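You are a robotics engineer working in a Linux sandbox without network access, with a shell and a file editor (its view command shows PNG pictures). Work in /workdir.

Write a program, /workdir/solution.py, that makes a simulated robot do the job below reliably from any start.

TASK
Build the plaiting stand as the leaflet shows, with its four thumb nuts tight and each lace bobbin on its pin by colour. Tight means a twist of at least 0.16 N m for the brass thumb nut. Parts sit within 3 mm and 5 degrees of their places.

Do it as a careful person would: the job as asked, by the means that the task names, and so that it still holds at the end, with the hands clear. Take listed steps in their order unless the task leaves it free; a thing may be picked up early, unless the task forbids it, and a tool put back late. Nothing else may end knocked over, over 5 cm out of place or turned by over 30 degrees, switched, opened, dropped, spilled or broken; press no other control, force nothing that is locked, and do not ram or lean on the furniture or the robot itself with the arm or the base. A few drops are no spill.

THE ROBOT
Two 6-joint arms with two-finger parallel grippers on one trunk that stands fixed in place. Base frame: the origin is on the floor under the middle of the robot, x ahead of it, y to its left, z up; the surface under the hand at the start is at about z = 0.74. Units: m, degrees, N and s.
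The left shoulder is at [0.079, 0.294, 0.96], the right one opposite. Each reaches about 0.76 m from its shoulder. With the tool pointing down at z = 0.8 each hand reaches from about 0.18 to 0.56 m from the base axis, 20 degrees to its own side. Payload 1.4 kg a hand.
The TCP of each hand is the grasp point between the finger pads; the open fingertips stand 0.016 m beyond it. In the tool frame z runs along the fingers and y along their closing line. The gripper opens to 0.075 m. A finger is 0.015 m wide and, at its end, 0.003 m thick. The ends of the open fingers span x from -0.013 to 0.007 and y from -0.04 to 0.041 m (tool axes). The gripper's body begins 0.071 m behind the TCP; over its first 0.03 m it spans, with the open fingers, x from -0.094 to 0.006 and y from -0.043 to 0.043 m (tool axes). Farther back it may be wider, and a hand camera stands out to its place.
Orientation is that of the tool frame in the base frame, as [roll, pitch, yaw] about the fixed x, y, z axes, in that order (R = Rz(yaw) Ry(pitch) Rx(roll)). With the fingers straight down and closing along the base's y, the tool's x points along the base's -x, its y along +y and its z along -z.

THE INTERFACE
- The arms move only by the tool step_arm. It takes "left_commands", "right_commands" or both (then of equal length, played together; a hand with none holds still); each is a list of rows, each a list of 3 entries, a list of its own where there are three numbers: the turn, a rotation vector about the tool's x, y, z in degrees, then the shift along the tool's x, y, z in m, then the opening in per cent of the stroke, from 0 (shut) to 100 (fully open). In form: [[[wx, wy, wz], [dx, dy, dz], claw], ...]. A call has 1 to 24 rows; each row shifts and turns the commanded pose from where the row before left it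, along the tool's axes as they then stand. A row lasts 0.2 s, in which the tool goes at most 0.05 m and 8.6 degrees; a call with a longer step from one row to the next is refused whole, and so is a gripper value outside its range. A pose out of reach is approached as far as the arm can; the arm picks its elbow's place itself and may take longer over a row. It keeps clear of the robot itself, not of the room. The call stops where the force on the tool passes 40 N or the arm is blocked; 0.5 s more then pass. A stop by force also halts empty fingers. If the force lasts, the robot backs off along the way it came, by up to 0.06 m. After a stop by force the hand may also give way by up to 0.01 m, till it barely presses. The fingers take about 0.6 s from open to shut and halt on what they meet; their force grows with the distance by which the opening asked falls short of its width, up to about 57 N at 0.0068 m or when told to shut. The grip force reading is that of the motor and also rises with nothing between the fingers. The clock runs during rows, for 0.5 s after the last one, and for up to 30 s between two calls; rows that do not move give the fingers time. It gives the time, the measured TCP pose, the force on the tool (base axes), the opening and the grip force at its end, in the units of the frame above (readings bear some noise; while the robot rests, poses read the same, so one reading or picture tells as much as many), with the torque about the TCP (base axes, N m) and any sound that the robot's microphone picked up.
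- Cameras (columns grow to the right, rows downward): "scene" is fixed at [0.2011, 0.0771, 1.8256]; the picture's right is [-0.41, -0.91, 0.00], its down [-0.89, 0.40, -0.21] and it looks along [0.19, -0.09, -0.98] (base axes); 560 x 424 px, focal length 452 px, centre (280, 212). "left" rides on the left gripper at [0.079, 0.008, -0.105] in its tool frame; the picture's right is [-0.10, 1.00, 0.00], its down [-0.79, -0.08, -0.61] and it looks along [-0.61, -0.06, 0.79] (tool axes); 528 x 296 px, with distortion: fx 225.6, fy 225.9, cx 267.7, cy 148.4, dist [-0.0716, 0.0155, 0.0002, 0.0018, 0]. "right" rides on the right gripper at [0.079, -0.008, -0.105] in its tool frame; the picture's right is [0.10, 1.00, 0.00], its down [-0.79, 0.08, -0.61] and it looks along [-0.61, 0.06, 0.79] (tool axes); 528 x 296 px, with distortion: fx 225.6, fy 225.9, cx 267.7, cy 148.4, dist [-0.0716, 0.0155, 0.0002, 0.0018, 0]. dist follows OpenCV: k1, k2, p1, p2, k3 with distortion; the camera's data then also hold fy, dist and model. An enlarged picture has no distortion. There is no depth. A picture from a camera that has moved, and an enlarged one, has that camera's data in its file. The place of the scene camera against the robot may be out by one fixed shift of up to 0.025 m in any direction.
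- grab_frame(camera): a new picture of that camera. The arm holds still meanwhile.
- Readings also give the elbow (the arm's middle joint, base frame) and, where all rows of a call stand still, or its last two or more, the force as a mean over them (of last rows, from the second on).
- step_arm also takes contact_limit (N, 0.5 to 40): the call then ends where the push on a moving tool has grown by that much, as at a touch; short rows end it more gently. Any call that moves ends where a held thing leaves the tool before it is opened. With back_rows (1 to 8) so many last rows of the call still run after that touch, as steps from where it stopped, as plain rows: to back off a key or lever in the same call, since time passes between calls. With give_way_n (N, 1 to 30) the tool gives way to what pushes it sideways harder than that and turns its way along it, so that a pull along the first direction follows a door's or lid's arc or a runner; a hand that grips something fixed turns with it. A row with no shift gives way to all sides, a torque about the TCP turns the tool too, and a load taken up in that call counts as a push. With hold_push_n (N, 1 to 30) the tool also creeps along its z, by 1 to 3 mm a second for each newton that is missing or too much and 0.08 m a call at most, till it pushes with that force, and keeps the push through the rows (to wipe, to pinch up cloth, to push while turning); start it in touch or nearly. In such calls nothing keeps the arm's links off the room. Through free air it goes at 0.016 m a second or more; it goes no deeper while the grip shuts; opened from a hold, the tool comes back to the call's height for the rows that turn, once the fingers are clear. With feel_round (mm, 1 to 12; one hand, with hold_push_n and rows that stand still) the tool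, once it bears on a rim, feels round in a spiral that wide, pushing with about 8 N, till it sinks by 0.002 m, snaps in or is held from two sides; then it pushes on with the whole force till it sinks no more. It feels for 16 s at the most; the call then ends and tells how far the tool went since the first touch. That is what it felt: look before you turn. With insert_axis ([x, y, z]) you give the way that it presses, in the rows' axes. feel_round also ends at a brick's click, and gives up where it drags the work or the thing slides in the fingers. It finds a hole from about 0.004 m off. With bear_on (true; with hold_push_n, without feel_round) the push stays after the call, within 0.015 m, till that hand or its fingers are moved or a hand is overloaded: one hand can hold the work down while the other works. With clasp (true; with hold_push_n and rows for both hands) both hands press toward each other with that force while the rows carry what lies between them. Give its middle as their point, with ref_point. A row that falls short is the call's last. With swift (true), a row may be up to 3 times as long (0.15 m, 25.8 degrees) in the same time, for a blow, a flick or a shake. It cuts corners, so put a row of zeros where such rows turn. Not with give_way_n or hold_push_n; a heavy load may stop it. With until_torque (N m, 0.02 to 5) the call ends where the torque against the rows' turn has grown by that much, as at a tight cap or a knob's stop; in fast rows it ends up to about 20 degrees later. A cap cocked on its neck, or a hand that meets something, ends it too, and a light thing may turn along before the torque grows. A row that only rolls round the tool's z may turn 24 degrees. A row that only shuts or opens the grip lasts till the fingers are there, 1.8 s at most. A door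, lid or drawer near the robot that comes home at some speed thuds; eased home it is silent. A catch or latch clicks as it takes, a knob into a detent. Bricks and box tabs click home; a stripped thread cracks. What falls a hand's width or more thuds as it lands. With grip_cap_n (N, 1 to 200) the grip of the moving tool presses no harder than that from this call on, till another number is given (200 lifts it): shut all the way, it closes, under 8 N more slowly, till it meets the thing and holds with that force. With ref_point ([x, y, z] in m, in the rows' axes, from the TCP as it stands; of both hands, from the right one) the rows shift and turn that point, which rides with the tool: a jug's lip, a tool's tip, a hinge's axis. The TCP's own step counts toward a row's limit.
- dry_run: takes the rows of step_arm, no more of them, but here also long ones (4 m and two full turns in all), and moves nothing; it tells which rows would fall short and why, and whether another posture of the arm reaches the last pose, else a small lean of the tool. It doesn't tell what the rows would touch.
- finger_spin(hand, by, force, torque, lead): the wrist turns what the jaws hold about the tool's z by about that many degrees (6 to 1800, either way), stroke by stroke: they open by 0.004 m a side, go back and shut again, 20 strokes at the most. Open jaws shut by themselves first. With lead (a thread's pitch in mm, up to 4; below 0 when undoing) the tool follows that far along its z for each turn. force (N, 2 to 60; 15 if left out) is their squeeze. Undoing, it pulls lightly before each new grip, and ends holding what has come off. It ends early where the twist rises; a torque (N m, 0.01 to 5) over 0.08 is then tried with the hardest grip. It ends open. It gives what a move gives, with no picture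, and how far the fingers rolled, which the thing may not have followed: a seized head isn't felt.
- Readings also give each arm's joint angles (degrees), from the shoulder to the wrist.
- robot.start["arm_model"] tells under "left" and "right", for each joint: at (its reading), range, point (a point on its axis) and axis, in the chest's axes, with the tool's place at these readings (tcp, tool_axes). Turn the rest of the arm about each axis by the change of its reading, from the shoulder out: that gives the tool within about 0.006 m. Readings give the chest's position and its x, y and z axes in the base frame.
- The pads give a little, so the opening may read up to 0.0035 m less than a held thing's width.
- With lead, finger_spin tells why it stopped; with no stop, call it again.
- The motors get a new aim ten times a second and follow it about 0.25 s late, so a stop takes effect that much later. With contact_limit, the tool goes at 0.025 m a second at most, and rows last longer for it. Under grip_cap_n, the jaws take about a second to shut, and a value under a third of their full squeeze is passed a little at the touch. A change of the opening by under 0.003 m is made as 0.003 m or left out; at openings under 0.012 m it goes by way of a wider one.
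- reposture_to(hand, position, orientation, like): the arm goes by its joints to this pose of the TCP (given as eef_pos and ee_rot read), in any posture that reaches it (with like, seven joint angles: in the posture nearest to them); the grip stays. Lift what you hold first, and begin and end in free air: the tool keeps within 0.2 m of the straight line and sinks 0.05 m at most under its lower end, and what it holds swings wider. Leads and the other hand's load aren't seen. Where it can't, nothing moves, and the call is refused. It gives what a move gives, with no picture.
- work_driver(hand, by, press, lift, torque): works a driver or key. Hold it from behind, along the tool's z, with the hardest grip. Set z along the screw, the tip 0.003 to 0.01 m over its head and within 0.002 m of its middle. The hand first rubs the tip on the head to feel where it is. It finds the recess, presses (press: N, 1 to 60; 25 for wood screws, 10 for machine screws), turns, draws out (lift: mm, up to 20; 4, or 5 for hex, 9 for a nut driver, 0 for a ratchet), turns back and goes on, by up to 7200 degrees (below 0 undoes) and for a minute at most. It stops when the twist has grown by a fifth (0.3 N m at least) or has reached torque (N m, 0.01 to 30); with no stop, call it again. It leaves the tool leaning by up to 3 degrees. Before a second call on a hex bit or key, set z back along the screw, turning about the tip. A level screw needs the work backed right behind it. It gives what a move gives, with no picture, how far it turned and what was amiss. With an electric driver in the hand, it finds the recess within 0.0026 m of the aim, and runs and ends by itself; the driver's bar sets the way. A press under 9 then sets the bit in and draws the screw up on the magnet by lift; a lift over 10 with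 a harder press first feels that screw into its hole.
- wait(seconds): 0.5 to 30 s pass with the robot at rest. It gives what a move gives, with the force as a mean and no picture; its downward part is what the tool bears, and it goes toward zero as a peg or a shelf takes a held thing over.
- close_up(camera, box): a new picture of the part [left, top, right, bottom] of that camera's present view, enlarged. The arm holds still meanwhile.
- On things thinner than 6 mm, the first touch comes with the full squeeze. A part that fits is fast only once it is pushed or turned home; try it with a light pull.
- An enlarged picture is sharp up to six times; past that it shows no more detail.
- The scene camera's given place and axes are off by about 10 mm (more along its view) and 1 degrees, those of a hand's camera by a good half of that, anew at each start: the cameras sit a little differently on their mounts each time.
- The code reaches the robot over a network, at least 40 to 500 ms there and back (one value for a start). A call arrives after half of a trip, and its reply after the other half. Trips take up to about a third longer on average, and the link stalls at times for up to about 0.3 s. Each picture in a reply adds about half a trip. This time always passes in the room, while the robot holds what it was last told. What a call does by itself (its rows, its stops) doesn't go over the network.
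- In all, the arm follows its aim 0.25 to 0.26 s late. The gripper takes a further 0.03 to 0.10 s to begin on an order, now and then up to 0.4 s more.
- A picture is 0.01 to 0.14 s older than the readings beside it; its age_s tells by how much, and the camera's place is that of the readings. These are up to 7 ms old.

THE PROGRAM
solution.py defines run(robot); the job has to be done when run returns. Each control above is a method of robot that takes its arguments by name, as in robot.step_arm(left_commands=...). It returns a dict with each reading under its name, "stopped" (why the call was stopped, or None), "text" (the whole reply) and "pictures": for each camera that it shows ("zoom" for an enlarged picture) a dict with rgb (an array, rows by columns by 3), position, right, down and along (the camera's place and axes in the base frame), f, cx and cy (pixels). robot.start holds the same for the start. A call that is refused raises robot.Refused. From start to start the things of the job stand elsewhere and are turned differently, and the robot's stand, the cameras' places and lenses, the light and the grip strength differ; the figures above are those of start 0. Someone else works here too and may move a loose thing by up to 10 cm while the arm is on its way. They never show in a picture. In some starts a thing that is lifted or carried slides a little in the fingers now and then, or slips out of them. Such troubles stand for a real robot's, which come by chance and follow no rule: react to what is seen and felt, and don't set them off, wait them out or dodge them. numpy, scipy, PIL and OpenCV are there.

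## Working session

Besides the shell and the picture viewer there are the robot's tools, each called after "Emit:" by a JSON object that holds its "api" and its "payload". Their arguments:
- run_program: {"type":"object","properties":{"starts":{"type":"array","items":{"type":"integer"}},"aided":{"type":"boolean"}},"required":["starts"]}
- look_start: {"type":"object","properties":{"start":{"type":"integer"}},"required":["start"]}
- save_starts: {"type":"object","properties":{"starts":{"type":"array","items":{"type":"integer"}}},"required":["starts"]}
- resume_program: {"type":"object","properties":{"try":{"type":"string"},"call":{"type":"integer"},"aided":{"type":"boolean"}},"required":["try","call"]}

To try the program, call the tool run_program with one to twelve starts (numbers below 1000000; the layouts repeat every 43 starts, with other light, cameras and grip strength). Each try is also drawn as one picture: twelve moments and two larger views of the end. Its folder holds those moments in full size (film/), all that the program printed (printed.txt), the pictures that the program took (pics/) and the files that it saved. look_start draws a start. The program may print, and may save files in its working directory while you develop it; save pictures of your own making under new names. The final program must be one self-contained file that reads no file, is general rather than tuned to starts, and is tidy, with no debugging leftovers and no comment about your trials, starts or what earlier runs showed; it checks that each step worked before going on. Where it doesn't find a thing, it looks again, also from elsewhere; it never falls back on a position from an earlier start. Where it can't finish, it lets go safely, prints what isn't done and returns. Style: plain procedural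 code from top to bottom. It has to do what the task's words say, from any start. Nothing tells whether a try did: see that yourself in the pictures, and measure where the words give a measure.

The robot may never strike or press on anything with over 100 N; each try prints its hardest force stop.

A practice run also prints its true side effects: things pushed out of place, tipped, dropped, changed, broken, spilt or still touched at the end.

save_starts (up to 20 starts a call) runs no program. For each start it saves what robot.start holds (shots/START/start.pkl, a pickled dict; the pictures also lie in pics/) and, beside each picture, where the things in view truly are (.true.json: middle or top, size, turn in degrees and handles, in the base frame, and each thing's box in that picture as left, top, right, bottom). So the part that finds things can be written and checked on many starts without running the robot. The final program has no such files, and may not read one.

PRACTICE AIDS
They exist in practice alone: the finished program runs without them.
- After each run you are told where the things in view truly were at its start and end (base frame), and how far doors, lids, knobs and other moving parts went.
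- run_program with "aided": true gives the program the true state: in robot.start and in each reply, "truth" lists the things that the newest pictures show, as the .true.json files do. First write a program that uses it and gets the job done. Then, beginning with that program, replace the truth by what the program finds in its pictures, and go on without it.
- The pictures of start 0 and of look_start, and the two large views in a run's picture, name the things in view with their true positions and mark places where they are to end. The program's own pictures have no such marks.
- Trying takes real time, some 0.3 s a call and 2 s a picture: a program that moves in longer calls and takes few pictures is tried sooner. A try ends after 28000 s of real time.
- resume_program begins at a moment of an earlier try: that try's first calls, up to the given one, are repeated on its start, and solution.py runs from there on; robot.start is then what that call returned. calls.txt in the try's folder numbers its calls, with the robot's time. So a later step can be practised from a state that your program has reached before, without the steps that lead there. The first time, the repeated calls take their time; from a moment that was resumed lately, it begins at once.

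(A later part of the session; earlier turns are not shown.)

```bash
cd /workdir/src; cat b_vision.py c_shapes.py
```

```text
# ---------------------------------------------------------------- shapes
# A shape is a list of pieces (form, weight, numbers). Pieces with a weight are looked for as edges
# in pictures; rods, boxes and hulls are solid, and hide what lies behind them.

def ring(r, z, x=0, y=0, w=1.0):
    return [("ring", w, x * MM, y * MM, z * MM, r * MM)]


def rod(r, z0, z1, x=0, y=0, w=1.0):
    return [("rod", w, x * MM, y * MM, z0 * MM, z1 * MM, r * MM)]


def edge(a, b, w=1.0):
    return [("edge", w, np.array(a) * MM, np.array(b) * MM)]


def frame(hx, hy, z, x=0, y=0, w=1.0):
    c = [(x + hx, y + hy, z), (x - hx, y + hy, z), (x - hx, y - hy, z), (x + hx, y - hy, z)]
    return sum((edge(c[i], c[i - 1], w) for i in range(4)), [])


def box(hx, hy, z0, z1, x=0, y=0):
    return [("box", 0, x * MM, y * MM, z0 * MM, z1 * MM, hx * MM, hy * MM)]


def hull(points):
    return [("hull", 0, np.unique(ConvexHull(np.array(points) * MM).equations.round(6), axis=0))]


def shifted(shape, p):
    moves = {"edge": (p, p), "ring": (*p, 0), "rod": (*p, p[2], 0), "box": (*p, p[2], 0, 0)}
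    return [(form, w, *(v + d for v, d in zip(a, moves[form]))) for form, w, *a in shape]


def outline(shape, eye, step):
    """Points along the shape's edges as seen from eye, with their directions and weights."""
    P, D, W = [], [], []
    for form, w, *a in shape:
        if not w:
            continue
        if form == "ring":
            x, y, z, r = a
            n = max(8, int(2 * np.pi * r / step))
            t = (np.arange(n) + 0.5) * 2 * np.pi / n
            P.append(np.column_stack([x + r * np.cos(t), y + r * np.sin(t), np.full(n, z)]))
            D.append(np.column_stack([-np.sin(t), np.cos(t), 0 * t]))
        elif form == "edge":
            span = a[1] - a[0]
            n = max(1, int(length(span) / step))
            P.append(a[0] + np.outer(np.arange(1, n + 1) / (n + 1), span))
            D.append(np.tile(span / length(span), (n, 1)))
        else:
            x, y, z0, z1, r = a
            v = eye - [x, y, z0]
            n = max(1, int((z1 - z0) * length(v[:2]) / length(v) / step))
            t = np.arctan2(v[1], v[0]) + np.repeat([-1, 1], n) * np.arccos(r / max(r, length(v[:2])))
            z = np.tile(z0 + (z1 - z0) * np.arange(1, n + 1) / (n + 1), 2)
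            P.append(np.column_stack([x + r * np.cos(t), y + r * np.sin(t), z]))
            D.append(np.tile(UP, (2 * n, 1)))
        W.append(np.full(len(P[-1]), w))
    return np.vstack(P), np.vstack(D), np.concatenate(W)


def hidden(shape, eye, P, grow):
    """Which of the points P the shape's solids, grown a little, hide from eye."""
    out = np.zeros(len(P), bool)
    d = eye - P + 1e-9
    for form, _, *a in shape:
        if form == "hull":
            rate = d @ a[0][:, :3].T
            t = (grow - a[0][:, 3] - P @ a[0][:, :3].T) / rate
            lo, hi = np.where(rate < 0, t, 0).max(1), np.where(rate > 0, t, 1).min(1)
        elif form in ("rod", "box"):
            q = P - [a[0], a[1], 0]
            ends = [((a[2] - grow - q[:, 2]) / d[:, 2], (a[3] + grow - q[:, 2]) / d[:, 2])]
            if form == "box":
                ends += [((-a[4 + k] - grow - q[:, k]) / d[:, k], (a[4 + k] + grow - q[:, k]) / d[:, k]) for k in (0, 1)]
            else:
                flat = (d[:, :2] ** 2).sum(1)
                mid = -(q[:, :2] * d[:, :2]).sum(1) / flat
                half = np.sqrt(np.maximum(mid ** 2 - ((q[:, :2] ** 2).sum(1) - (a[4] + grow) ** 2) / flat, 0))
                ends.append((mid - half, mid + half))
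            lo, hi = np.min(ends, 1).max(0), np.max(ends, 1).min(0)
        else:
            continue
        out |= np.minimum(hi, 1) > np.maximum(lo, 0)
    return out


# ---------------------------------------------------------------- pictures and edge fitting

def stated_pose(picture):
    u, _, v = np.linalg.svd(np.column_stack([picture["right"], picture["down"], picture["along"]]))
    return pose(u @ v, picture["position"])


def snap(hand, target, width):
    """An enlarged picture that shows about width metres round the point target."""
    arm = ARM[hand]
    p = act(inv(camera(hand)), target)
    xy = p[:2] / max(p[2], 0.02)
    lens = arm.lens
    r2 = min(xy @ xy, 2.0)
    middle = xy * (1 + lens["dist"][0] * r2 + lens["dist"][1] * r2 * r2) * lens["f"] + [lens["cx"], lens["cy"]]
    size = np.array(lens["rgb"].shape[1::-1], float)
    half = size / 2 * np.clip(width / max(p[2], 0.02) * lens["f"] / size[0], 1 / 6, 1)
    middle = np.clip(middle, half, size - half)
    corners = np.round(np.r_[middle - half, middle + half]).astype(int).tolist()
    for _ in range(4):
        got = S.robot.close_up(camera=hand, box=corners)["pictures"]["zoom"]
        before, arm.read = tool(hand), joints(hand, stated_pose(got) @ inv(arm.given_mount))
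        if length(gap(tool(hand), before)[:3]) < 0.6 * MM:
            break
        log("   still moving", hand, (gap(tool(hand), before)[:3] / MM).round(1))  #DBG
    hands = [(gripper(round(ARM[h].gap, 3)), tool(h)) for h in ARM]
    return Record(img=got["rgb"].astype(np.float32), f=got["f"], c=np.array([got["cx"], got["cy"]]) - 0.5,
                  hand=hand, read=arm.read.copy(), eye=camera(hand), hands=hands, fields={})


def pixels(pic, P):
    Q = act(inv(pic.eye), P)
    return Q[..., :2] / np.maximum(Q[..., 2:], 1e-3) * pic.f + pic.c


def inside(pic, uv, rim=3):
    return ((uv > rim) & (uv < np.array(pic.img.shape[1::-1]) - 1 - rim)).all(-1)


def sample(img, uv):
    flat = np.asarray(uv, np.float32).reshape(-1, 2)
    padded = np.vstack([flat, np.zeros((-len(flat) % 256, 2), np.float32)])
    out = cv2.remap(img, padded.reshape(-1, 256, 2), None, cv2.INTER_LINEAR, borderMode=cv2.BORDER_REPLICATE)
    return out.reshape(len(padded), -1)[:len(flat)].reshape(*uv.shape[:-1], -1)


def unhidden(pic, X, others):
    ok = np.ones(len(X), bool)
    for shape, T in others:
        back = inv(T)
        ok[ok] = ~hidden(shape, act(back, pic.eye[:3, 3]), act(back, X[ok]), 0.7 * MM)
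    return ok


def visible(shape, T, pic, spacing, others, rim=3):
    """The shape's edge points that the picture shows: places, pixels, normals and weights."""
    eye = act(inv(T), pic.eye[:3, 3])
    P, D, W = outline(shape, eye, spacing * length(eye) / pic.f)
    X = act(T, P)
    uv = pixels(pic, X)
    ok = inside(pic, uv, rim)
    ok[ok] = ~hidden(shape, eye, P[ok], -0.15 * MM)
    ok[ok] = unhidden(pic, X[ok], others)
    t = pixels(pic, X[ok] + 1e-4 * D[ok] @ T[:3, :3].T) - uv[ok]
    n = np.column_stack([-t[:, 1], t[:, 0]]) / (np.linalg.norm(t, axis=1)[:, None] + 1e-9)
    return X[ok], uv[ok], n, W[ok]


def edge_field(pic, blur):
    """Local edge direction as a doubled angle, of about unit size on clear edges."""
    if blur not in pic.fields:
        g = cv2.GaussianBlur(pic.img, (0, 0), 0.8)
        gx, gy = cv2.Sobel(g, -1, 1, 0) / 8, cv2.Sobel(g, -1, 0, 1) / 8
        xx, yy, xy = (gx * gx).sum(2), (gy * gy).sum(2), (gx * gy).sum(2)
        F = np.dstack([xx - yy, 2 * xy]) / (xx + yy + (1.5 + 0.03 * g.mean(2)) ** 2)[..., None]
        F = cv2.GaussianBlur(F, (0, 0), blur) * np.sqrt(1 + 0.4 * blur ** 2)
        F /= np.maximum(1, np.linalg.norm(F, axis=2))[..., None]
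        F[[0, -1]] = F[:, [0, -1]] = 0
        pic.fields[blur] = F.astype(np.float32)
    return pic.fields[blur]


def grid(half, step, a=(1, 0, 0), b=(0, 1, 0)):
    k = np.arange(-int(half / step), int(half / step) + 1) * step
    return (k[:, None, None] * np.array(a, float) + k[None, :, None] * np.array(b, float)).reshape(-1, 3)


def scan(shape, T, pic, shifts, blur, others=(), spacing=6):
    """How well the outline lies on the picture's edges, for each shift of the pose T."""
    X, _, n, W = visible(shape, T, pic, spacing, others, -20)
    if len(X) < 8:
        return np.zeros(len(shifts))
    want = np.column_stack([n[:, 0] ** 2 - n[:, 1] ** 2, 2 * n[:, 0] * n[:, 1]]) * (W / W.sum())[:, None]
    Q = act(inv(pic.eye), X).astype(np.float32)[None] + (shifts @ pic.eye[:3, :3]).astype(np.float32)[:, None]
    got = sample(edge_field(pic, blur), Q[..., :2] / Q[..., 2:] * np.float32(pic.f) + pic.c.astype(np.float32))
    return got.reshape(len(shifts), -1) @ want.ravel().astype(np.float32)


def find_edges(pic, uv, n, reach):
    """For each point: how far along its normal the best edge lies, and how clear that is."""
    k = np.arange(-int(reach) - 3, int(reach) + 4)
    along = np.array([-1.5, 0, 1.5])[:, None] * np.column_stack([n[:, 1], -n[:, 0]])[:, None, None]
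    P = sample(pic.img, uv[:, None, None] + k[:, None, None] * n[:, None, None] + along).mean(2)
    level = P.mean((1, 2), keepdims=True) + 1
    P = level / 1.6 * (P / level) ** 1.6    # nearer to linear light, in which blur does not shift an edge
    g = np.linalg.norm(2 * (P[:, 3:-1] - P[:, 1:-3]) + P[:, 4:] - P[:, :-4], axis=2) / 8
    k, a, b, c = k[3:-3], g[:, :-2], g[:, 1:-1], g[:, 2:]
    score = np.where((b >= a) & (b > c), np.sqrt(b) * np.exp(-(k / reach) ** 2), 0)
    i, j = np.arange(len(uv)), score.argmax(1)
    a, b, c = a[i, j], b[i, j], c[i, j]
    clear = b * b / (b * b + (1.5 + 0.02 * level.ravel()) ** 2)
    return k[j] + np.clip(0.5 * (a - c) / np.minimum(a - 2 * b + c, -1e-6), -0.5, 0.5), clear * (score[i, j] > 0)


def fit(shape, T, pics, doubt, reaches=(6, 4, 3, 2), others=(), axes=np.eye(3)):
    """Moves the pose T till the outline lies on the pictures' edges.

    doubt is how far the pose may be off, in mm and degrees along and about the axes.
    Returns the pose and the share of the outline that was found."""
    prior, both = T, np.kron(np.eye(2), axes)
    trust = both @ np.diag((np.asarray(doubt) * np.repeat([MM, DEG], 3)) ** -2.0) @ both.T
    for reach in reaches:
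        J, miss, weight, total = [], [], [], 0.0
        for pic in pics:
            X, uv, n, W = visible(shape, T, pic, 4, list(others) + pic.hands)
            if len(X):
                off, clear = find_edges(pic, uv, n, reach)
                Q = act(inv(pic.eye), X)
                g = np.column_stack([n, -(n * Q[:, :2]).sum(1) / Q[:, 2]]) * (pic.f / Q[:, 2:]) @ pic.eye[:3, :3].T
                J.append(np.hstack([g, np.cross(X - T[:3, 3], g)]))
                miss.append(off)
                weight.append(W * clear)
                total += W.sum()
        if total < 8:
            return T, 0.0
        J, miss, weight, d = np.vstack(J), np.concatenate(miss), np.concatenate(weight), np.zeros(6)
        pull = trust @ gap(prior, T)
        for scale in np.maximum(reach / np.array([1, 1.5, 2, 3, 3]), 1.0):
            w = weight / (1 + ((miss - J @ d) / scale) ** 2) ** 2 / (1.5 * scale) ** 2
            d = np.linalg.solve(J.T @ (J * w[:, None]) + trust, J.T @ (w * miss) + pull)
        T = nudge(T, d)
    return T, float(weight @ np.exp(-0.5 * (miss - J @ d) ** 2) / total)


def peaks(scores, shifts, count, apart):
    """The best shifts that lie at least apart from each other."""
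    scores, out = scores.copy(), []
    for _ in range(count):
        i = scores.argmax()
        if scores[i] <= 0:
            break
        out.append((float(scores[i]), shifts[i]))
        scores[np.linalg.norm(shifts - shifts[i], axis=1) < apart] = 0
    return out


def locate(shape, T, pics, doubt, reach, others=(), axes=np.eye(3)):
    """Searches reach metres round the pose T across the first picture, then fits in all."""
    pic = pics[0]
    ray = T[:3, 3] - pic.eye[:3, 3]
    pixel = length(ray) / pic.f
    a = np.cross(ray, pic.eye[:3, 1])
    a /= length(a)
    blur = 2.0 if reach < 50 * pixel else 3.0
    shifts = grid(reach, max(blur * pixel, reach / 30), a, np.cross(ray, a) / length(ray))
    scores = scan(shape, T, pic, shifts, blur, list(others) + pic.hands)
    best = T, 0.0
    for score, d in peaks(scores, shifts, 3, 6 * pixel):
        if score > 0.7 * scores.max():
            got = fit(shape, shift(*d) @ T, pics, doubt, (10, 7, 5, 3, 2, 2), others, axes)
            best = max(best, got, key=lambda g: g[1])
    return best


def colour(pic, X, others=()):
    """The median colour at those of the points X that the picture shows."""
    uv = pixels(pic, X)
    ok = inside(pic, uv) & unhidden(pic, X, list(others) + pic.hands)
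    return np.median(sample(pic.img, uv[ok]), axis=0) + 1 if ok.sum() > 2 else None


# ---------------------------------------------------------------- the gripper

TIP = np.array([7, 0, 16]) * MM    # midway between the fingertips' corners
FINGER = [(16, -6, 2.6), (-12, -32, 7.6), (-35, -60, 17.3), (-56, -94, 28), (-70, -94, 28)]   # z, far x, thickness


def gripper_blocks(opening):
    """Fingers and body, each as 2 x 2 x 2 corners in the tool frame, in mm."""
    blocks = [[[[(x, side * (opening / MM / 2 + y), z) for x in (7, far)] for y in (0, thick)]
               for z, far, thick in FINGER[i:i + 2]] for i in range(len(FINGER) - 1) for side in (1, -1)]
    return np.array(blocks + [[[[(x, y, z) for x in (7, -94)] for y in (-48, 48)] for z in (-66, -101)]])


@functools.lru_cache(None)
def gripper(opening):
    return sum((hull(block.reshape(8, 3)) for block in gripper_blocks(opening)), rod(32, -200, -101, -44))


@functools.lru_cache(None)
def gripper_balls(opening):
    """Balls (x, y, z, radius) that cover the hand and its camera."""
    balls = [(-44, 0, z, 34) for z in (-110, -135, -160, -185)] + [(x, 0, -118, 9) for x in (5, 20, 35, 50, 65)]
    balls += [(86, y, -114, 19) for y in (-8, 8)]
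    for block in gripper_blocks(opening):
        step = 4 if block[0, 0, 0, 2] > 0 else 10
        counts = [int(np.abs(np.diff(block, axis=k)).max() / step) + 2 for k in range(3)]
        a, b, c = (np.linspace([1, 0], [0, 1], n) for n in counts)
        lattice = np.einsum("ai,bj,ck,ijkd->abcd", a, b, c, block)
        skin = np.ones(counts, bool)
        skin[1:-1, 1:-1, 1:-1] = False
        balls += [(*p, 0) for p in lattice[skin]]
    return np.array(balls) * MM


def fingertips(opening):
    shape = []
    for side in (1, -1):
        corners = [(7, 12.0, -22), (7, 7.6, -11.6), (7, 2.6, 16), (7, 0.43, 16), (-6.2, 0.43, 16), (-20.1, 0.43, 0)]
        corners = [(x, side * (opening / MM / 2 + y), z) for x, y, z in corners]
        for a, b in zip(corners, corners[1:]):
            shape += edge(a, b, 1.0 if a[2] != b[2] else 4.0)
    return shape


# ---------------------------------------------------------------- the parts

TABLE_Z, BOARD_Z, FOOT_Z, TOP_Z = 0.740, 0.754, 0.7847, 0.8987
CORNERS = [(34, 34), (-34, 34), (-34, -34), (34, -34)]
PINS = [(72 * np.cos(a * DEG), 72 * np.sin(a * DEG)) for a in np.arange(22.5, 360, 45)]
PIN_COLOURS = ["teal", "orange", "orange", "red", "red", "black", "black", "teal"]   # the label is at -x


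def pin(r, tip, z0, z1, x=0, y=0, w=1.0):
    return rod(r, z0, z1 - 1.5, x, y, w=0.3 * w) + rod(tip, z0, z1, x, y, w=0) + ring(tip, z1, x, y, w=2 * w)


def leg(z=0.0, x=0, y=0):
    """A leg whose lower shoulder is at the height z."""
    shape = (box(9, 9, z, z + 100, x, y) + frame(8.9, 8.9, z + 100, x, y) + frame(9, 9, z, x, y)
             + pin(2.95, 2.05, z + 100, z + 124, x, y) + box(6, 6, z - 13, z, x, y))
    for a, b in itertools.product((8.9, -8.9), repeat=2):
        shape += edge((x + a, y + b, z), (x + a, y + b, z + 100), w=0.4)
    return shape


def bobbin():
    shape = rod(12.3, -14.1, 14.1, w=0.6)
    for end in (1, -1):
        shape += rod(12.9, *sorted((14.1 * end, 17 * end)), w=0) + ring(12.9, 16.7 * end, w=0.6)
        shape += ring(12.9, 14.1 * end, w=0.3) + ring(10.3, 17 * end) + ring(4.5, 17 * end) + ring(3.3, 16.9 * end)
    return shape


def washer(r, bevel, hole, half):
    shape = rod(r, bevel - half, half - bevel, w=0.6) + rod(r - bevel, -half, half, w=0)
    for end in (1, -1):
        shape += ring(r, (half - bevel) * end, w=0.3) + ring(r - bevel, half * end) + ring(hole, half * end, w=1.5)
    return shape


BARE_FOOT = (frame(74.9, 74.9, 0, w=0.5) + box(75, 75, -30, 0) + pin(4, 2.84, 0, 30.2)
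             + sum((frame(6.32, 6.32, 0, x, y) for x, y in CORNERS), []))
FOOT = BARE_FOOT + frame(8.1, 34.7, 0, -62.5)
LEGS = sum((leg(0, x, y) for x, y in CORNERS), [])
RACK_YS = (78, 26, -26, -78)
RACK = frame(16, 102.5, 14) + frame(16, 102.5, 0, w=0.4) + box(16, 102.5, 0, 14)
FULL_RACK = sum((leg(14, 0, y) for y in RACK_YS), RACK)
BOARD = box(168, 363, -14, 0, -130, 226)
PEGS = sum((rod(5, 0, 4, -194, y, w=0) for y in (360, 413, 465, 517)), rod(6, 0, 4, -235, 107, w=0) + rod(6, 0, 4, -235, 184, w=0))
WALL = box(900, 50, 0, 900, 0, -490)
SLAB = box(125, 460, 845, 895, 42)    # the robot's own front
WEIGHT = washer(19, 0.55, 4.82, 6)
NUT = washer(10, 0.5, 3.6, 6)
BOBBIN = bobbin()
DISC = ring(83.1, 7, w=0.3) + ring(85.1, 5, w=0.3) + rod(85.1, -5, 5, w=0) + rod(83.1, -7, 7, w=0) + ring(26.15, 7)
TOP = sum([ring(3.6, 7, x, y, w=2) for x, y in CORNERS] + [pin(3, 2, 7, 25, x, y) for x, y in PINS], DISC)
GUIDE = (ring(28, 10.5, w=0.4) + ring(29, 9.5, w=0.8) + ring(12, 10.2) + rod(29, 2.5, 9.5) + rod(28, 2.5, 10.5, w=0)
         + ring(29, 2.5, w=0.4) + rod(25.5, -8.5, 2.5, w=0.6) + ring(25.5, -8.5, w=0.3) + ring(12, -10.2)
         + rod(23.5, -10.5, 2.5, w=0))


def kind(name, count, shape, radius, half, width, grips, aside=0, square=False, flips=False):
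    """Sizes in mm. width is what the jaws hold, grips are heights of the fingertips over the middle."""
    return Record(name=name, count=count, shape=shape, radius=radius * MM, half=half * MM, width=width * MM,
                  grips=np.array(grips) * MM, aside=aside * MM, square=square, flips=flips)


KINDS = {k.name: k for k in (
    kind("top", 1, TOP, 85, 7, 59.5, [-4], aside=54.8, square=True),
    kind("leg", 4, leg(-55.5), 9, 68.5, 18, [0, 14, 28], square=True),
    kind("guide", 1, GUIDE, 29, 10.5, 58, [2]),
    kind("weight", 2, WEIGHT, 19, 6, 38, [-4.3], flips=True),
    kind("bobbin", 8, BOBBIN, 12.9, 17, 25.5, [-5, 3], flips=True),
    kind("nut", 4, NUT, 10, 6, 20, [-4.3], flips=True))}
```

```bash
cd /workdir/src; cat d_world.py e_calib.py
```

```text
# ---------------------------------------------------------------- keeping clear of things

def things(*without):
    """Shapes and poses of all that stands about, without the given parts and what the hands hold."""
    gone = without + tuple(arm.part for arm in ARM.values())
    fixed = [(SLAB + box(900, 900, 0, TABLE_Z / MM), np.eye(4))]
    fixed += [(FOOT, S.foot)] * (S.foot is not None) + [(RACK + BOARD, S.rack)] * (S.rack is not None)
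    return fixed + [(p.kind.shape, p.T) for p in S.parts if not any(p is g for g in gone)]


def solids(*without):
    """The things' rods and boxes as arrays: axes, middles, half sizes and the radii round them."""
    R, middle, half, radius = [], [], [], []
    for shape, T in things(*without) + S.keep_off:
        for form, _, *a in shape:
            if form in ("rod", "box"):
                R.append(T[:3, :3])
                middle.append(act(T, (a[0], a[1], (a[2] + a[3]) / 2)))
                half.append((a[4:] if form == "box" else [0, 0]) + [(a[3] - a[2]) / 2])
                radius.append(a[4] if form == "rod" else 0)
    return [np.array(v, np.float32) for v in (R, middle, half, radius)]


def distances(world, P):
    R, middle, half, radius = world
    q = np.abs((P.astype(np.float32) - middle[:, None]) @ R) - half[:, None]
    side = np.hypot(np.maximum(q[..., 0], 0), np.maximum(q[..., 1], 0)) + np.minimum(q[..., :2].max(2), 0) - radius[:, None]
    return np.hypot(np.maximum(side, 0), np.maximum(q[..., 2], 0)) + np.minimum(np.maximum(side, q[..., 2]), 0)


def clearance(world, balls):
    """The least room between the balls and the solids, as far as it is under 3 cm."""
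    middle = balls[:, :3].mean(0)
    size = (np.linalg.norm(balls[:, :3] - middle, axis=1) + balls[:, 3]).max()
    near = distances(world, middle[None])[:, 0] < size + 0.03
    if not near.any():
        return 0.03
    return min(0.03, float((distances([v[near] for v in world], balls[:, :3]) - balls[:, 3]).min()))


def part_balls(k, T):
    rim = np.array([(np.cos(a), np.sin(a), 0) for a in np.arange(0, 360, 360 / (12 + k.radius // 0.004)) * DEG])
    P = [rim * k.radius * r + [0, 0, z] for r in (1, 0.6) for z in np.linspace(-k.half, k.half, int(k.half / 0.008) + 2)]
    return np.pad(act(T, np.vstack(P)), ((0, 0), (0, 1)))


def room_around(hand, T, world, opening, load=np.zeros((0, 4))):
    """The clearance of the hand at the pose T, of the balls it carries, and of its forearm."""
    balls = np.vstack([gripper_balls(round(opening, 3)), load])
    balls[:, :3] = act(T, balls[:, :3])
    elbow, wrist, _ = chain(hand, joints(hand, T))
    forearm = np.pad(np.linspace(wrist, elbow, 6), ((0, 0), (0, 1)), constant_values=0.045)
    return min(clearance(world, balls), clearance(world, forearm))


def within_reach(hand, T):
    """T, drawn toward the shoulder as far as the arm needs."""
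    inward = -rz(bearing(hand, T[:3, 3]))[:, 0]
    drawn = (shift(*inward * d) @ T for d in np.arange(0, 0.3, 0.005))
    return next((X for X in drawn if room(hand, X) > 2), None)


def route(hand, start, goal, opening):
    """The lowest way up, across and down that stays clear of all things, as its three stretches."""
    arm, world = ARM[hand], solids()
    load = part_balls(arm.part.kind, arm.hold) if arm.part else np.zeros((0, 4))
    free = lambda T: room_around(hand, T, world, opening, load)
    ends = [min(free(T), 0.016) - 1.5 * MM for T in (start, goal)]
    best = -0.008, None
    for z in np.arange(min(start[2, 3], goal[2, 3]), max(start[2, 3], goal[2, 3], 0.95) + 0.15, 0.015):
        A, B = (T if z <= T[2, 3] else within_reach(hand, shift(z=z - T[2, 3]) @ T) for T in (start, goal))
        if A is None or B is None:
            break
        spare = np.inf
        for path, need in ((swing(hand, A, B, 0.015), 0.016), (line(start, A, 0.01), ends[0]), (line(B, goal, 0.01), ends[1])):
            for T in path:
                if spare > best[0]:
                    spare = min(spare, free(T) - need)
        if spare > best[0]:
            best = spare, (A, B)
        if spare >= 0:
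            break
    return best[1]


def travel(hand, goal, opening=None):
    """Takes the hand to the pose goal on a clear way."""
    arm, start = ARM[hand], tool(hand)
    opening = arm.opening if opening is None else opening
    via = route(hand, start, goal, arm.gap if arm.part else max(opening, arm.gap))
    if via is None:
        raise Trouble(f"no clear way for the {hand} hand")
    A, B = via
    step = 0.025 if arm.part else 0.04
    ways = [[start] + line(start, A, 0.01), [A] + swing(hand, A, B, 0.01), [B] + line(B, goal, 0.01)]
    path = sum((eased(hand, way, step) for way in ways if length(gap(way[0], way[-1])) > 1e-6), []) + [goal]
    if drive(hand, path, opening) or length(gap(tool(hand), goal)[:3]) > 0.015:
        raise Trouble(f"the {hand} hand did not get through")


def take_turn(hand):
    """Parks the other hand, so that this one has the table to itself."""
    other = OTHER[hand]
    rest = tool_pose([0.24, 0.385 * SIDE[other], 1.0], 0, 5)
    if length(gap(tool(other), rest)[:3]) > 0.02:
        travel(other, rest, STROKE)


# ---------------------------------------------------------------- looking at a place

def view_pose(hand, target, yaw, tilt, distance, rise=16.0):
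    """A tool pose whose camera sees target from distance, rise degrees clear of the fingertips."""
    T = tool_pose(np.zeros(3), yaw, tilt)
    eye = T @ ARM[hand].mount
    ray = eye[:3, :3] @ [0, -np.sin(rise * DEG), np.cos(rise * DEG)]
    return shift(*(target - distance * ray - eye[:3, 3])) @ T


def go_and_see(target, distance, hands=tuple(SIDE), aside=0, slant=0, without=()):
    """Brings a camera to see target, as nearly as can be from the side and at the slant asked for."""
    world, cover, options = solids(), things(*without), []
    for hand, turned, tilt, farther in itertools.product(hands, range(-90, 91, 15), range(-10, 51, 10), (0, 0.03, 0.06, 0.1)):
        T = view_pose(hand, target, bearing(hand, target) + turned, tilt, distance + farther)
        if room(hand, T) > 4:
            cost = abs(turned - aside) / 4 + abs(tilt - slant) + 300 * farther + 50 * length(target - ARM[hand].base)
            options.append((cost, hand, T))
    for _, hand, T in sorted(options, key=lambda o: o[0]):
        eye = Record(eye=T @ ARM[hand].mount)
        if unhidden(eye, target + grid(0.01, 0.01) + 3 * MM * UP, cover).mean() > 0.7:
            if room_around(hand, T, world, STROKE) > 0.02:
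                take_turn(hand)
                travel(hand, T, STROKE)
                return hand
    raise Trouble("a place cannot be seen")


# ---------------------------------------------------------------- calibrating the arms on the foot

def begin(robot):
    S.robot, S.parts, S.foot, S.rack, S.dropped = robot, [], None, None, False
    S.keep_off = [(box(600, 900, 0, 895, 700) + box(900, 50, 0, 1600, 0, -555), np.eye(4))]
    for hand in SIDE:
        base = np.array(robot.start["arm_model"][hand]["point"][0]) * [1, 1, 0] + robot.start["chest position"]
        ARM[hand] = Record(base=base, offset=np.zeros(6), opening=STROKE, part=None, views=[], tips=[],
                           lens=robot.start["pictures"][hand])
    note(robot.start)
    for hand, arm in ARM.items():
        arm.mount = arm.given_mount = inv(tool(hand)) @ stated_pose(arm.lens)
        arm.aim = arm.read.copy()


def adjust():
    """Joint offsets, camera mounts and the foot's place that best explain all views of foot and fingers."""
    spread = np.r_[np.tile([1, 1.5, 2.5, 2.5, 2, 3, 4 * MM, 4 * MM, 4 * MM, 0.5 * DEG, 0.5 * DEG, 0.5 * DEG], 2),
                   0.1, 0.1, 1.0]

    def unpack(x):
        x = x * spread
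        for hand, own in zip(SIDE, (x[:12], x[12:24])):
            ARM[hand].offset = own[:6]
            ARM[hand].mount = ARM[hand].given_mount @ nudge(np.eye(4), own[6:])
        return nudge(S.foot, np.r_[x[24:26], 0, 0, 0, x[26]])

    def misses(x):
        foot = unpack(x)
        seen = [gap(forward(hand, read + arm.offset) @ arm.mount @ X, foot) / np.repeat([MM, 0.2 * DEG], 3)
                for hand, arm in ARM.items() for read, X, _ in arm.views]
        seen += [(act(arm.mount, tip) - TIP) / (0.5 * MM) for arm in ARM.values() for tip in arm.tips]
        return np.concatenate([x] + [m / np.sqrt(np.sqrt(1 + m @ m / 12)) for m in seen])

    S.foot = unpack(least_squares(misses, np.zeros(27), max_nfev=15).x)


def view_fingers(hand):
    """Finds the fingertips in their camera's picture, for the calibration."""
    arm, T = ARM[hand], tool(hand)
    pic = snap(hand, T[:3, 3], 0.13)
    pic.img, pic.hands = 255 * (pic.img / 255) ** 0.6, []
    far = T[:3, 3] - pic.eye[:3, 3]
    seen, share = max((locate(fingertips(arm.gap), shift(*far * k) @ T, [pic], [6, 6, 6, 0.4, 0.4, 0.4], 0.015)
                       for k in (-0.06, -0.03, 0, 0.03, 0.06)), key=lambda g: g[1])
    log("fingers", hand, round(share, 2), np.round(act(inv(T) @ seen, TIP) / MM - TIP / MM, 1))  #DBG
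    show("fingers", [pic], [(fingertips(arm.gap), seen)])  #DBG
    if share > 0.7:
        arm.tips.append(act(inv(pic.eye) @ seen, TIP))


def search_foot(pic):
    """The foot's pose in a wide picture, if it is there."""
    found = []
    centre = pic.eye[:3, 3] + pic.eye[:3, :3] @ [0, -0.2, 1] * 0.3
    for x, y, yaw, z in itertools.product((-0.07, 0.07), (-0.14, 0, 0.14), range(0, 90, 6), (-0.015, 0.015)):
        T, shifts = pose(rz(yaw), (centre[0] + x, centre[1] + y, FOOT_Z + z)), grid(0.07, 0.005)
        scores = scan(BARE_FOOT, T, pic, shifts, 3.0, spacing=7)
        found.append((scores.max(), shift(*shifts[scores.argmax()]) @ T))
    best = None, 0.0
    for _, T in sorted(found, key=lambda f: -f[0])[:8]:
        best = max(best, fit(BARE_FOOT, T, [pic], [20, 20, 20, 4, 4, 6], (10, 8, 6, 4, 3, 3, 2)), key=lambda g: g[1])
    log("search_foot", best[1])  #DBG
    return best[0] if best[1] > 0.7 else None


def add_view(hand, pic, seen):
    ARM[hand].views.append((pic.read, inv(pic.eye) @ seen, pic))
    adjust()


def find_foot():
    for x, y in ((0.47, 0.07), (0.42, 0.15), (0.45, -0.05), (0.55, 0.1), (0.35, 0.05), (0.5, 0.25), (0.45, -0.2)):
        target = np.array([x, y, FOOT_Z])
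        hand = go_and_see(target, 0.32, slant=10)
        pic = snap(hand, target, 0.5)
        seen = search_foot(pic)
        if seen is not None:
            S.foot = pose(rz(heading(seen[:3, 0])), [*seen[:2, 3], FOOT_Z])
            return add_view(hand, pic, seen)
    raise Trouble("the stand's foot is not to be found")


def view_foot(hand):
    """Fits the foot in a new picture and, if it is clear, adds that view to the calibration."""
    reach = 0.02 if ARM[hand].views else 0.05
    pic = snap(hand, S.foot[:3, 3], 0.26 + 2 * reach)
    best = S.foot, 0.0
    for yaw, far in itertools.product((0, -5, 5), (0, -0.05, 0.05)):
        start = nudge(S.foot, np.r_[(S.foot[:3, 3] - pic.eye[:3, 3]) * far, 0, 0, yaw * DEG])
        best = max(best, locate(BARE_FOOT, start, [pic], [20, 20, 20, 5, 5, 5], reach), key=lambda g: g[1])
        if best[1] > 0.85:
            break
    log("view_foot", hand, round(best[1], 2), np.round(gap(best[0], S.foot) / np.repeat([MM, DEG], 3), 1))  #DBG
    show("foot", [pic], [(BARE_FOOT, best[0])])  #DBG
    if best[1] > 0.72:
        add_view(hand, pic, best[0])


def label_side():
    """By how much the foot's frame has to be turned for the white label to lie toward -x."""
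    patch = np.array([(-62.5 + x, y, 0) for x in (-6, 6) for y in range(-32, 33, 4)]) * MM
    brightness = []
    for quarter in range(4):
        seen = [colour(pic, act(pic.eye @ X @ pose(rz(90 * quarter)), patch)) for arm in ARM.values() for _, X, pic in arm.views]
        brightness.append(np.median([c.min() for c in seen if c is not None] or [0]))
    log("label", brightness)  #DBG
    if max(brightness) < 1.5 * sorted(brightness)[-2]:
        raise Trouble("the foot's label is not to be seen")
    return pose(rz(90 * np.argmax(brightness)))


def calibrate():
    find_foot()
    for hand in SIDE:
        for aside, slant, distance in ((0, 15, 0.3), (50, 5, 0.25), (45, 35, 0.32), (0, 35, 0.26), (-45, 35, 0.32),
                                       (-50, 5, 0.25), (0, 0, 0.22)):
            go_and_see(S.foot[:3, 3], distance, [hand], aside, slant)
            view_foot(hand)
            if len(ARM[hand].tips) < 3:
                view_fingers(hand)
        if len(ARM[hand].views) < 3:
            raise Trouble(f"the {hand} camera does not see the foot well")
    adjust()
    for hand, arm in ARM.items(): log(hand, "rms", np.sqrt(np.mean([(gap(forward(hand, r + arm.offset) @ arm.mount @ X, S.foot) / np.repeat([MM, DEG], 3)) ** 2 for r, X, _ in arm.views], 0)).round(2))  #DBG
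    S.foot = S.foot @ label_side()
    for arm in ARM.values(): arm.views = []  #DBG
    log("foot", S.foot[:3, 3], heading(S.foot[:3, 0]))  #DBG
    for hand in SIDE: log(hand, ARM[hand].offset.round(2), (gap(ARM[hand].mount, ARM[hand].given_mount) / np.repeat([MM, DEG], 3)).round(2), [((act(ARM[hand].mount, t) - TIP) / MM).round(1) for t in ARM[hand].tips])  #DBG
```

```bash
cd /workdir/src; cat f_find.py g_grip.py h_place.py
```

```text
# ---------------------------------------------------------------- finding the parts

TINTS = {"black": (55, 53, 54), "teal": (50, 130, 140), "red": (135, 53, 51), "orange": (200, 116, 66)}
OVERVIEW = [(-60, -150), (-230, -150), (-230, 40), (-70, 40), (-230, 230), (-230, 420), (-60, 420), (-60, 590), (-230, 590)]


def of_kind(name):
    return [p for p in S.parts if p.kind.name == name]


def loose(name):
    return [p for p in of_kind(name) if p.seat is None]


def missing(k):
    return k.count - len(of_kind(k.name))


def forget(part):
    S.parts = [p for p in S.parts if p is not part]


def floor_under(p):
    """The height of the table, the board, the foot or the seated top, whichever bears a thing at p."""
    x, y, _ = act(inv(S.rack), p) / MM
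    u, v, w = act(inv(S.foot), p) / MM
    if np.hypot(u, v) < 85 and w > 100 and any(top.seat for top in of_kind("top")):
        return TOP_Z
    if max(abs(u), abs(v)) < 75:
        return FOOT_Z
    return BOARD_Z if abs(x + 130) < 174 and abs(y - 226) < 369 else TABLE_Z


def rest_height(k, R):
    return k.half * abs(R[2, 2]) + k.radius * np.hypot(R[0, 2], R[1, 2])


def attitudes(k, upset):
    """The ways in which a part may lie: upright, or else every other way."""
    if k.name == "leg":
        return [rz(yaw) @ ry(90) for yaw in range(0, 360, 8)] * upset
    if not upset:
        return [np.eye(3)]
    if k.name == "top":
        return [rz(yaw) @ ry(12) for yaw in range(0, 360, 90)]
    tilted = [rz(yaw) @ ry(slope) for yaw in range(0, 360, 45) for slope in (22, 45)]
    lying = [rz(yaw) @ ry(90) for yaw in range(0, 180 if k.flips else 360, 15)]
    return tilted + lying + [ry(180)] * (not k.flips)


def on_ray(pic, p, z):
    eye = pic.eye[:3, 3]
    return eye + (p - eye) * (z - eye[2]) / (p[2] - eye[2])


def candidates(shape, pic, poses, reach):
    """Scores and places for a shape in the picture, within reach of each of the poses; the best come first."""
    found = []
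    for T in poses:
        cells = grid(reach + 0.035, 0.07) + T[:3, 3]
        for cell in cells[inside(pic, pixels(pic, cells), -40)]:
            shifts = grid(0.036, 1.5 * length(cell - pic.eye[:3, 3]) / pic.f + 0.5 * MM)
            scores = scan(shape, pose(T[:3, :3], cell), pic, shifts, 1.6, (), 5)
            found += [(score, pose(T[:3, :3], cell + d)) for score, d in peaks(scores, shifts, 3, 0.015) if score > 0.25]
    return sorted(found, key=lambda f: -f[0])


def stands_out(k, T, pic):
    """The share of a part's image that has a colour unlike all that lies round it."""
    uv = pixels(pic, part_balls(k, T)[:, :3])
    middle, rim = uv.mean(0), uv[ConvexHull(uv, qhull_options="QJ").vertices]
    d = np.log(sample(pic.img, middle + 0.7 * (uv[::3] - middle)) + 8)[:, None] - np.log(sample(pic.img, middle + 1.3 * (rim - middle)) + 8)
    unlike = np.linalg.norm(d - 0.65 * d.mean(2, keepdims=True), axis=2) > 0.2
    return float(np.mean(unlike.mean(1) ** 4))


def is_new(k, T, pic, cover):
    """Whether a part may lie at T, in plain view and clear of what is known."""
    p = T[:3, 3]
    return (inside(pic, pixels(pic, p), 10) and act(inv(S.rack), p)[0] < 0.09
            and abs(p[2] - rest_height(k, T) - floor_under(p)) < 0.025 and unhidden(pic, p[None] + 2 * MM * UP, cover)[0])


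def tint_of(k, T, pic, others):
    """The colour of a part's upper face, or of its side where it lies."""
    a = np.arange(0, 360, 15) * DEG
    face = np.column_stack([0.6 * k.radius * np.cos(a), 0.6 * k.radius * np.sin(a), k.half * np.sign(T[2, 2]) + 0 * a])
    side = np.outer(np.cos(a), 0.6 * k.half * UP)
    return colour(pic, act(T, face if abs(T[2, 2]) > 0.6 else side), others)


def hue_gap(tint, name):
    return length(np.diff(np.log(tint / TINTS[name])))


def colour_fits(k, tint):
    if tint is None:
        return False
    if k.name == "guide":
        return tint.min() > 120 and tint.max() < 1.4 * tint.min()
    if k.name == "bobbin":
        return hue_gap(tint, "black") > 0.3 or tint.max() < 110
    return tint[0] > 1.2 * tint[2] or tint.min() > 200


def measure(k, T, pics, others, reach=0.0):
    """Fits a loose part near the pose T; where it stands flat, its height is taken from what bears it."""
    doubt = [12, 12, 12, 10, 10, 10]
    T, share = locate(k.shape, T, pics, doubt, reach, others) if reach else fit(k.shape, T, pics, doubt, (5, 4, 3, 2, 2), others)
    if k.flips and T[2, 2] < 0:
        T = T @ pose(ry(180))
    level = floor_under(T[:3, 3]) + k.half
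    if lean(T) < 20 and abs(T[2, 3] - level) < 0.05 * length(T[:3, 3] - pics[0].eye[:3, 3]):
        flat = pose(rz(heading(T[:3, 0])), on_ray(pics[0], T[:3, 3], level))
        flat, flat_share = fit(k.shape, flat, pics, [10, 10, 0.6, 0.2, 0.2, 5], (3, 2, 2), others)
        if flat_share > share - 0.16:
            return flat, flat_share
    return T, share


def likely_places(k, pic, upset):
    """The few poses in the picture that look most like a part of the kind."""
    below = on_ray(pic, act(pic.eye, [*(np.array(pic.img.shape[1::-1]) / 2 - pic.c) / pic.f, 1]), BOARD_Z - 4 * MM)
    areas = [(below + 0.018 * UP * (k.name == "top"), 0.25)]
    areas += [(np.r_[S.foot[:2, 3], z], 0.07) for z in (FOOT_Z, TOP_Z) if S.dropped and k.name != "top"]
    cover, rated, kept = things() + pic.hands, [], []
    for centre, reach in areas:
        poses = [pose(R, centre + rest_height(k, R) * UP) for R in attitudes(k, upset)]
        for score, T in candidates(DISC if k.name == "top" else k.shape, pic, poses, reach)[:600]:
            rated.append((score * (0.2 + stands_out(k, T, pic)), T))
    for _, T in sorted(rated, key=lambda r: -r[0])[:100]:
        if len(kept) < missing(k) + 4 and sum(length(T[:3, 3] - X[:3, 3]) < 0.012 for X in kept) <= 2 * upset:
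            kept += [T] * bool(is_new(k, T, pic, cover))
    return kept


def discover(k, pics, upset, least=0.62):
    """Takes note of the parts of a kind that the pictures show and that are not known yet."""
    found, cover = [], things()
    for pic in pics if missing(k) else []:
        for T in likely_places(k, pic, upset):
            if k.name == "top":
                T = fit(DISC, T, [pic], [12, 12, 12, 5, 5, 0.1], others=cover)[0]
                T = max((T @ pose(rz(a)) for a in range(-45, 45, 2)), key=lambda X: scan(TOP, X, pic, grid(0, 1), 2.0)[0])
            T, share = measure(k, T, [pic], cover)
            shown = len(visible(k.shape, T, pic, 4, cover + pic.hands)[0]) / (len(visible(k.shape, T, pic, 4, [], -999)[0]) + 1)
            found.append((share - 0.4 * max(0, 0.9 - shown) - max(0, 0.2 + 0.3 * upset - stands_out(k, T, pic)), T, pic))
    for share, T, pic in sorted(found, key=lambda f: -f[0]):
        tint = tint_of(k, T, pic, things())
        if share > 0.5 and is_new(k, T, pic, things()) and colour_fits(k, tint): log("   seen", k.name, round(share, 2), round(stands_out(k, T, pic), 2), (T[:3, 3] / MM).round(), round(lean(T)), tint.round(), missing(k))  #DBG
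        if missing(k) and share > least and is_new(k, T, pic, things()) and colour_fits(k, tint):
            S.parts.append(Record(kind=k, T=T, tint=tint, seat=None))


def find_rack():
    guess = np.r_[S.foot[:2, 3] + [0.085, -0.23], BOARD_Z]
    for aside, slant in ((0, 15), (30, 25), (-30, 25), (0, 35)):
        pic = snap(go_and_see(guess + 0.04 * UP, 0.3, aside=aside, slant=slant), guess + 0.05 * UP, 0.45)
        places = candidates(FULL_RACK, pic, [pose(rz(yaw), guess) for yaw in range(-6, 7, 3)], 0.07)[:8]
        fits = [fit(FULL_RACK, T, [pic], [10, 10, 3, 0.4, 0.4, 3]) for _, T in places]
        T, share = max(fits + [(None, 0)], key=lambda f: f[1])
        log("rack", share)  #DBG
        if share > 0.6:
            show("rack", [pic], [(FULL_RACK, T)])  #DBG
            S.rack = pose(rz(heading(T[:3, 0])), [*T[:2, 3], BOARD_Z])
            S.parts += [Record(kind=KINDS["leg"], T=S.rack @ shift(0, y * MM, 0.069), tint=None, seat=None) for y in RACK_YS]
            return
    raise Trouble("the rack with the legs is not to be found")


def wide_views(places, aside=0, slant=0):
    pics = []
    for p in places:
        try:
            pics.append(snap(go_and_see(p, 0.3, aside=aside, slant=slant), p, 0.42))
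        except Trouble:
            continue
    return pics


def search(kinds, near=None, pics=(), rounds=3):
    """Looks for the missing parts of the kinds: in the pictures, round the point near, then all over the board."""
    board = [act(S.rack, np.array([x, y, 0]) * MM) for x, y in OVERVIEW]
    tours = [([], 0, 0), ([near], 0, 0), ([near], 50, 20), ([near], -50, 20)] * (near is not None)
    tours += [(board, 0, 0), (board[::-1], 40, 15), (board, -40, 15)][:rounds]
    for n, (places, aside, slant) in enumerate(tours):
        if any(missing(k) for k in kinds):
            views = wide_views(places, aside, slant) if places else pics
            for upset, k in itertools.product((False, True), kinds):
                discover(k, views, upset, 0.76 if upset and (n < len(tours) - 1 or not rounds) else 0.62)
            if views: show("search", views, [(p.kind.shape, p.T) for p in S.parts])  #DBG


def survey():
    find_rack()
    S.keep_off = [(WALL + box(400, 600, 0, 50, -100, 226), S.rack)]
    search(list(KINDS.values()), rounds=2)
    S.keep_off = [(WALL + PEGS, S.rack)]


# ---------------------------------------------------------------- planning a grip

TILTS = range(-50, 81, 5)
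MARGIN = 5 * MM    # between an open finger and the part


def grip_pose(k, tilt, height, side=1):
    """The tool's pose in the frame of a part that it holds with the fingers tilted."""
    R = tool_pose(np.zeros(3), 0, tilt)[:3, :3]
    corner, other_corner = R @ TIP, R @ (TIP - [13 * MM, 0, 0])
    behind = np.interp(tilt, [-30, 0, 90], [6, 7.5, -7.5]) * MM
    return pose(R, [-behind - corner[0], side * k.aside, height - min(corner[2], other_corner[2])])


def turns_of(k):
    return [pose(rz(a)) for a in range(0, 360, 90 if k.square else 15)]


def easiest(hand, poses, grip, world, opening, rise):
    """Of the poses of a part, the one at which the hand can best hold it, and its cost."""
    options = []
    for P in poses:
        T = P @ grip
        slack = min(room(hand, T), room(hand, shift(z=rise) @ T))
        if slack > 3:
            q = joints(hand, T)
            options.append((max(0, 16 - slack) + abs(q[4] - 90) / 6 + abs(q[5]) / 20 + 20 * max(0, T[2, 2] + 0.6), P))
    best = np.inf, None
    for cost, P in sorted(options, key=lambda o: o[0]):
        if cost < best[0] and room_around(hand, P @ grip, world, opening) > 0.4 * MM:
            free = min(room_around(hand, shift(z=z) @ P @ grip, world, opening) for z in (5 * MM, 0.02))
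            if free > 2.5 * MM:
                best = min(best, (cost + 5 * max(0, 6.5 - free / MM), P), key=lambda b: b[0])
    return best


def plan_move(part, start, goals, rise):
    """The best hand and grip to take a part from the pose start to one of the poses goals, or None."""
    k, world, best = part.kind, solids(part), None
    opening = min(k.width + 2 * MARGIN, STROKE)
    ends = [start, start @ pose(ry(180))] if k.flips and lean(start) > 50 else [start]
    starts = [P @ X for P in ends for X in turns_of(k)]
    goals = [P @ X for P in goals for X in turns_of(k)]
    options = itertools.product(TILTS, enumerate(k.grips), (1, -1) if k.aside else (1,), SIDE)
    for cost, tilt, height, side, hand in sorted((abs(t - 10) / 3 + 3 * i, t, h, s, hand) for t, (i, h), s, hand in options):
        if best and cost >= best.cost:
            break
        grip = grip_pose(k, tilt, height, side)
        there, Q = easiest(hand, goals, grip, world, opening, rise)
        if Q is not None and not (best and cost + there >= best.cost):
            here, P = easiest(hand, starts, grip, world, opening, 0.045)
            if P is not None and not (best and cost + there + here >= best.cost):
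                best = Record(cost=cost + there + here, hand=hand, grip=grip, start=P, goal=Q, opening=opening, tilt=tilt)
    if best: log("plan", k.name, best.hand, "tilt", best.tilt, "cost", round(best.cost, 1), "yaws", round(heading(best.start[:3, 0])), round(heading(best.goal[:3, 0])))  #DBG
    return best


# ---------------------------------------------------------------- picking up

def check_neighbours(part, pic):
    """Follows the loose parts that the picture should show, and forgets those that are gone."""
    for other in [p for p in S.parts if p.seat is None and p is not part and p.kind.radius < 0.05 and not p.kind.square]:
        cover, rim = things(other), part_balls(other.kind, other.T)[:, :3]
        if inside(pic, pixels(pic, rim), 8).all() and unhidden(pic, rim + 2 * MM * UP, cover + pic.hands).mean() > 0.9:
            T, share = measure(other.kind, other.T, [pic], cover, 0.008)
            if share < 0.4:
                log("   gone:", other.kind.name, other.T[:3, 3], share)  #DBG
                forget(other)
            elif share > 0.6 and length(T[:3, 3] - other.T[:3, 3]) > 3 * MM:
                other.T = T


def inspect(part, plan):
    """Measures the part from just above its grip. Returns whether the plan still holds."""
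    k, hand = part.kind, plan.hand
    take_turn(hand)
    travel(hand, shift(z=0.04) @ plan.start @ plan.grip, plan.opening)
    count, wide = len(S.parts), snap(hand, plan.start[:3, 3], 0.3)
    close = snap(hand, plan.start[:3, 3], 0.07 + 2.2 * max(k.radius, k.half))
    T, share = measure(k, plan.start, [close], things(part), 0.012)
    log("inspect", k.name, round(share, 2), (gap(T, plan.start) / np.repeat([MM, DEG], 3)).round(1))  #DBG
    show("inspect_" + k.name, [wide, close], [(k.shape, T)], things(part))  #DBG
    if share < 0.5:
        forget(part)
    else:
        tint = tint_of(k, T, close, things(part))
        part.T, part.tint = T, part.tint if tint is None else tint
    check_neighbours(part, wide)
    moved = gap(T, plan.start)
    plan.start = T
    if len(S.parts) < count:
        search([k for k in KINDS.values() if missing(k)], part.T[:3, 3], [wide], rounds=0)
        return False
    return length(moved[:3]) < 6 * MM and length(moved[3:]) < 6 * DEG


def squared(k, hold, grip):
    """The part's pose in the tool as the closed jaws centre and align it."""
    planned = inv(grip)
    d = gap(hold, planned)
    return nudge(planned, d * [1, 0, 1, 0, 1, 0])


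def take(part, plan):
    """Grips the part and lifts it clear."""
    k, hand, arm = part.kind, plan.hand, ARM[plan.hand]
    goal = plan.start @ plan.grip
    if glide(hand, shift(z=0.012) @ goal, 0.012) or not settle(hand, shift(z=0.012) @ goal, 2 * MM) or glide(hand, goal, 0.004):
        raise Trouble(f"the way to the {k.name} is blocked")
    settle(hand, goal, 1.2 * MM, 1.0 * MM, 3)
    before = tool(hand)
    log("   at grip", (gap(before, goal) / np.repeat([MM, DEG], 3)).round(1))  #DBG
    if before[2, 3] - goal[2, 3] > 3 * MM:
        raise Trouble(f"the fingers do not get round the {k.name}")
    stand_still(hand, 1, 0.0)
    log("   closed", arm.gap, S.reply[hand + "_grip_force"], (gap(tool(hand), before) / np.repeat([MM, DEG], 3)).round(1))  #DBG
    if abs(arm.gap + 1.5 * MM - k.width) > 3.5 * MM:
        stand_still(hand, 1, plan.opening)
        raise Trouble(f"the {k.name} is not between the fingers")
    arm.part, arm.hold, arm.held = part, squared(k, inv(tool(hand)) @ plan.start, plan.grip), arm.gap
    glide(hand, shift(z=0.03) @ tool(hand), 0.006)


# ---------------------------------------------------------------- setting a part on the stand

def seat(name, x, y, z, lead, mate, colour=None):
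    """A part's place in the foot's frame. It meets the shape mate at the height lead over that place."""
    return Record(kind=KINDS[name], p=np.array([x, y, z]) * MM, lead=lead * MM, mate=mate, colour=colour)


def stud(x, y):
    return pin(2.95, 2.05, 114, 124, x, y)


SEATS = ([seat("weight", 0, 0, z + 6, 30.2 - z, pin(4, 2.84, 12, 30.2)) for z in (0, 12)]
         + [seat("leg", x, y, 55.5, 13, frame(6.32, 6.32, 0, x, y)) for x, y in CORNERS]
         + [seat("top", 0, 0, 107, 24, sum((stud(x, y) for x, y in CORNERS), []))]
         + [seat("nut", x, y, 120, 10, stud(x, y)) for x, y in CORNERS]
         + [seat("guide", 0, 0, 111.5, 13, ring(26.15, 114))]
         + [seat("bobbin", x, y, 131, 18, pin(3, 2, 114, 132, x, y), c) for (x, y), c in zip(PINS, PIN_COLOURS)])


def seated():
    return [p for p in S.parts if p.seat]


def place_of(seat):
    return S.foot @ shift(*seat.p)


def in_hand(hand):
    return tool(hand) @ ARM[hand].hold


def view_stand(hand, at):
    """Measures anew where the stand is, in a picture round the point at."""
    arm = ARM[hand]
    pic = snap(hand, at, 0.28)
    shape = sum((shifted(p.kind.shape, p.seat.p) for p in seated()), FOOT)
    cover = [(p.kind.shape, in_hand(hand) if p is arm.part else p.T) for p in S.parts if not p.seat]
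    upright = pose(rz(heading(S.foot[:3, 0])), [*S.foot[:2, 3], FOOT_Z])
    T, share = locate(shape, upright, [pic], [4, 4, 2, 0.3, 0.3, 2], 0.008, cover)
    log("   stand", round(share, 2), (gap(T, S.foot) / np.repeat([MM, DEG], 3)).round(2))  #DBG
    show("stand", [pic], [(shape, T)], cover)  #DBG
    if share > 0.45:
        S.foot = T
        for p in seated():
            p.T = place_of(p.seat)
    return pic


def view_hold(hand, pic):
    """Measures anew how the part sits between the fingers."""
    arm, T = ARM[hand], tool(hand)
    seen, share = locate(arm.part.kind.shape, T @ arm.hold, [pic], [2, 0.5, 2, 0.7, 4, 0.7], 0.007, things(), T[:3, :3])
    log("   hold", round(share, 2), (gap(inv(T) @ seen, arm.hold) / np.repeat([MM, DEG], 3)).round(2))  #DBG
    if share > 0.5:
        arm.hold = inv(T) @ seen
    return share > 0.5


def sight(hand, seat):
    """Measures the seat and the held part in the same pictures, and returns the seat's pose."""
    arm, k = ARM[hand], seat.kind
    meet = act(S.foot, seat.p + (seat.lead - k.half) * UP)
    view_stand(hand, (meet + act(S.foot, (0, 0, seat.p[2] - k.half))) / 2)
    pic = snap(hand, (meet + in_hand(hand)[:3, 3]) / 2, 0.08 + 2.2 * max(k.radius, k.half))
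    view_hold(hand, pic)
    T, share = fit(seat.mate, S.foot, [pic], [0.7, 0.7, 0.5, 0.01, 0.01, 0.01], (5, 4, 3, 2), [(k.shape, in_hand(hand))])
    log("   mate", round(share, 2), (gap(T, S.foot)[:3] / MM).round(2))  #DBG
    show("sight", [pic], [(seat.mate, T), (k.shape, in_hand(hand))])  #DBG
    return (T if share > 0.6 else S.foot) @ shift(*seat.p)
```

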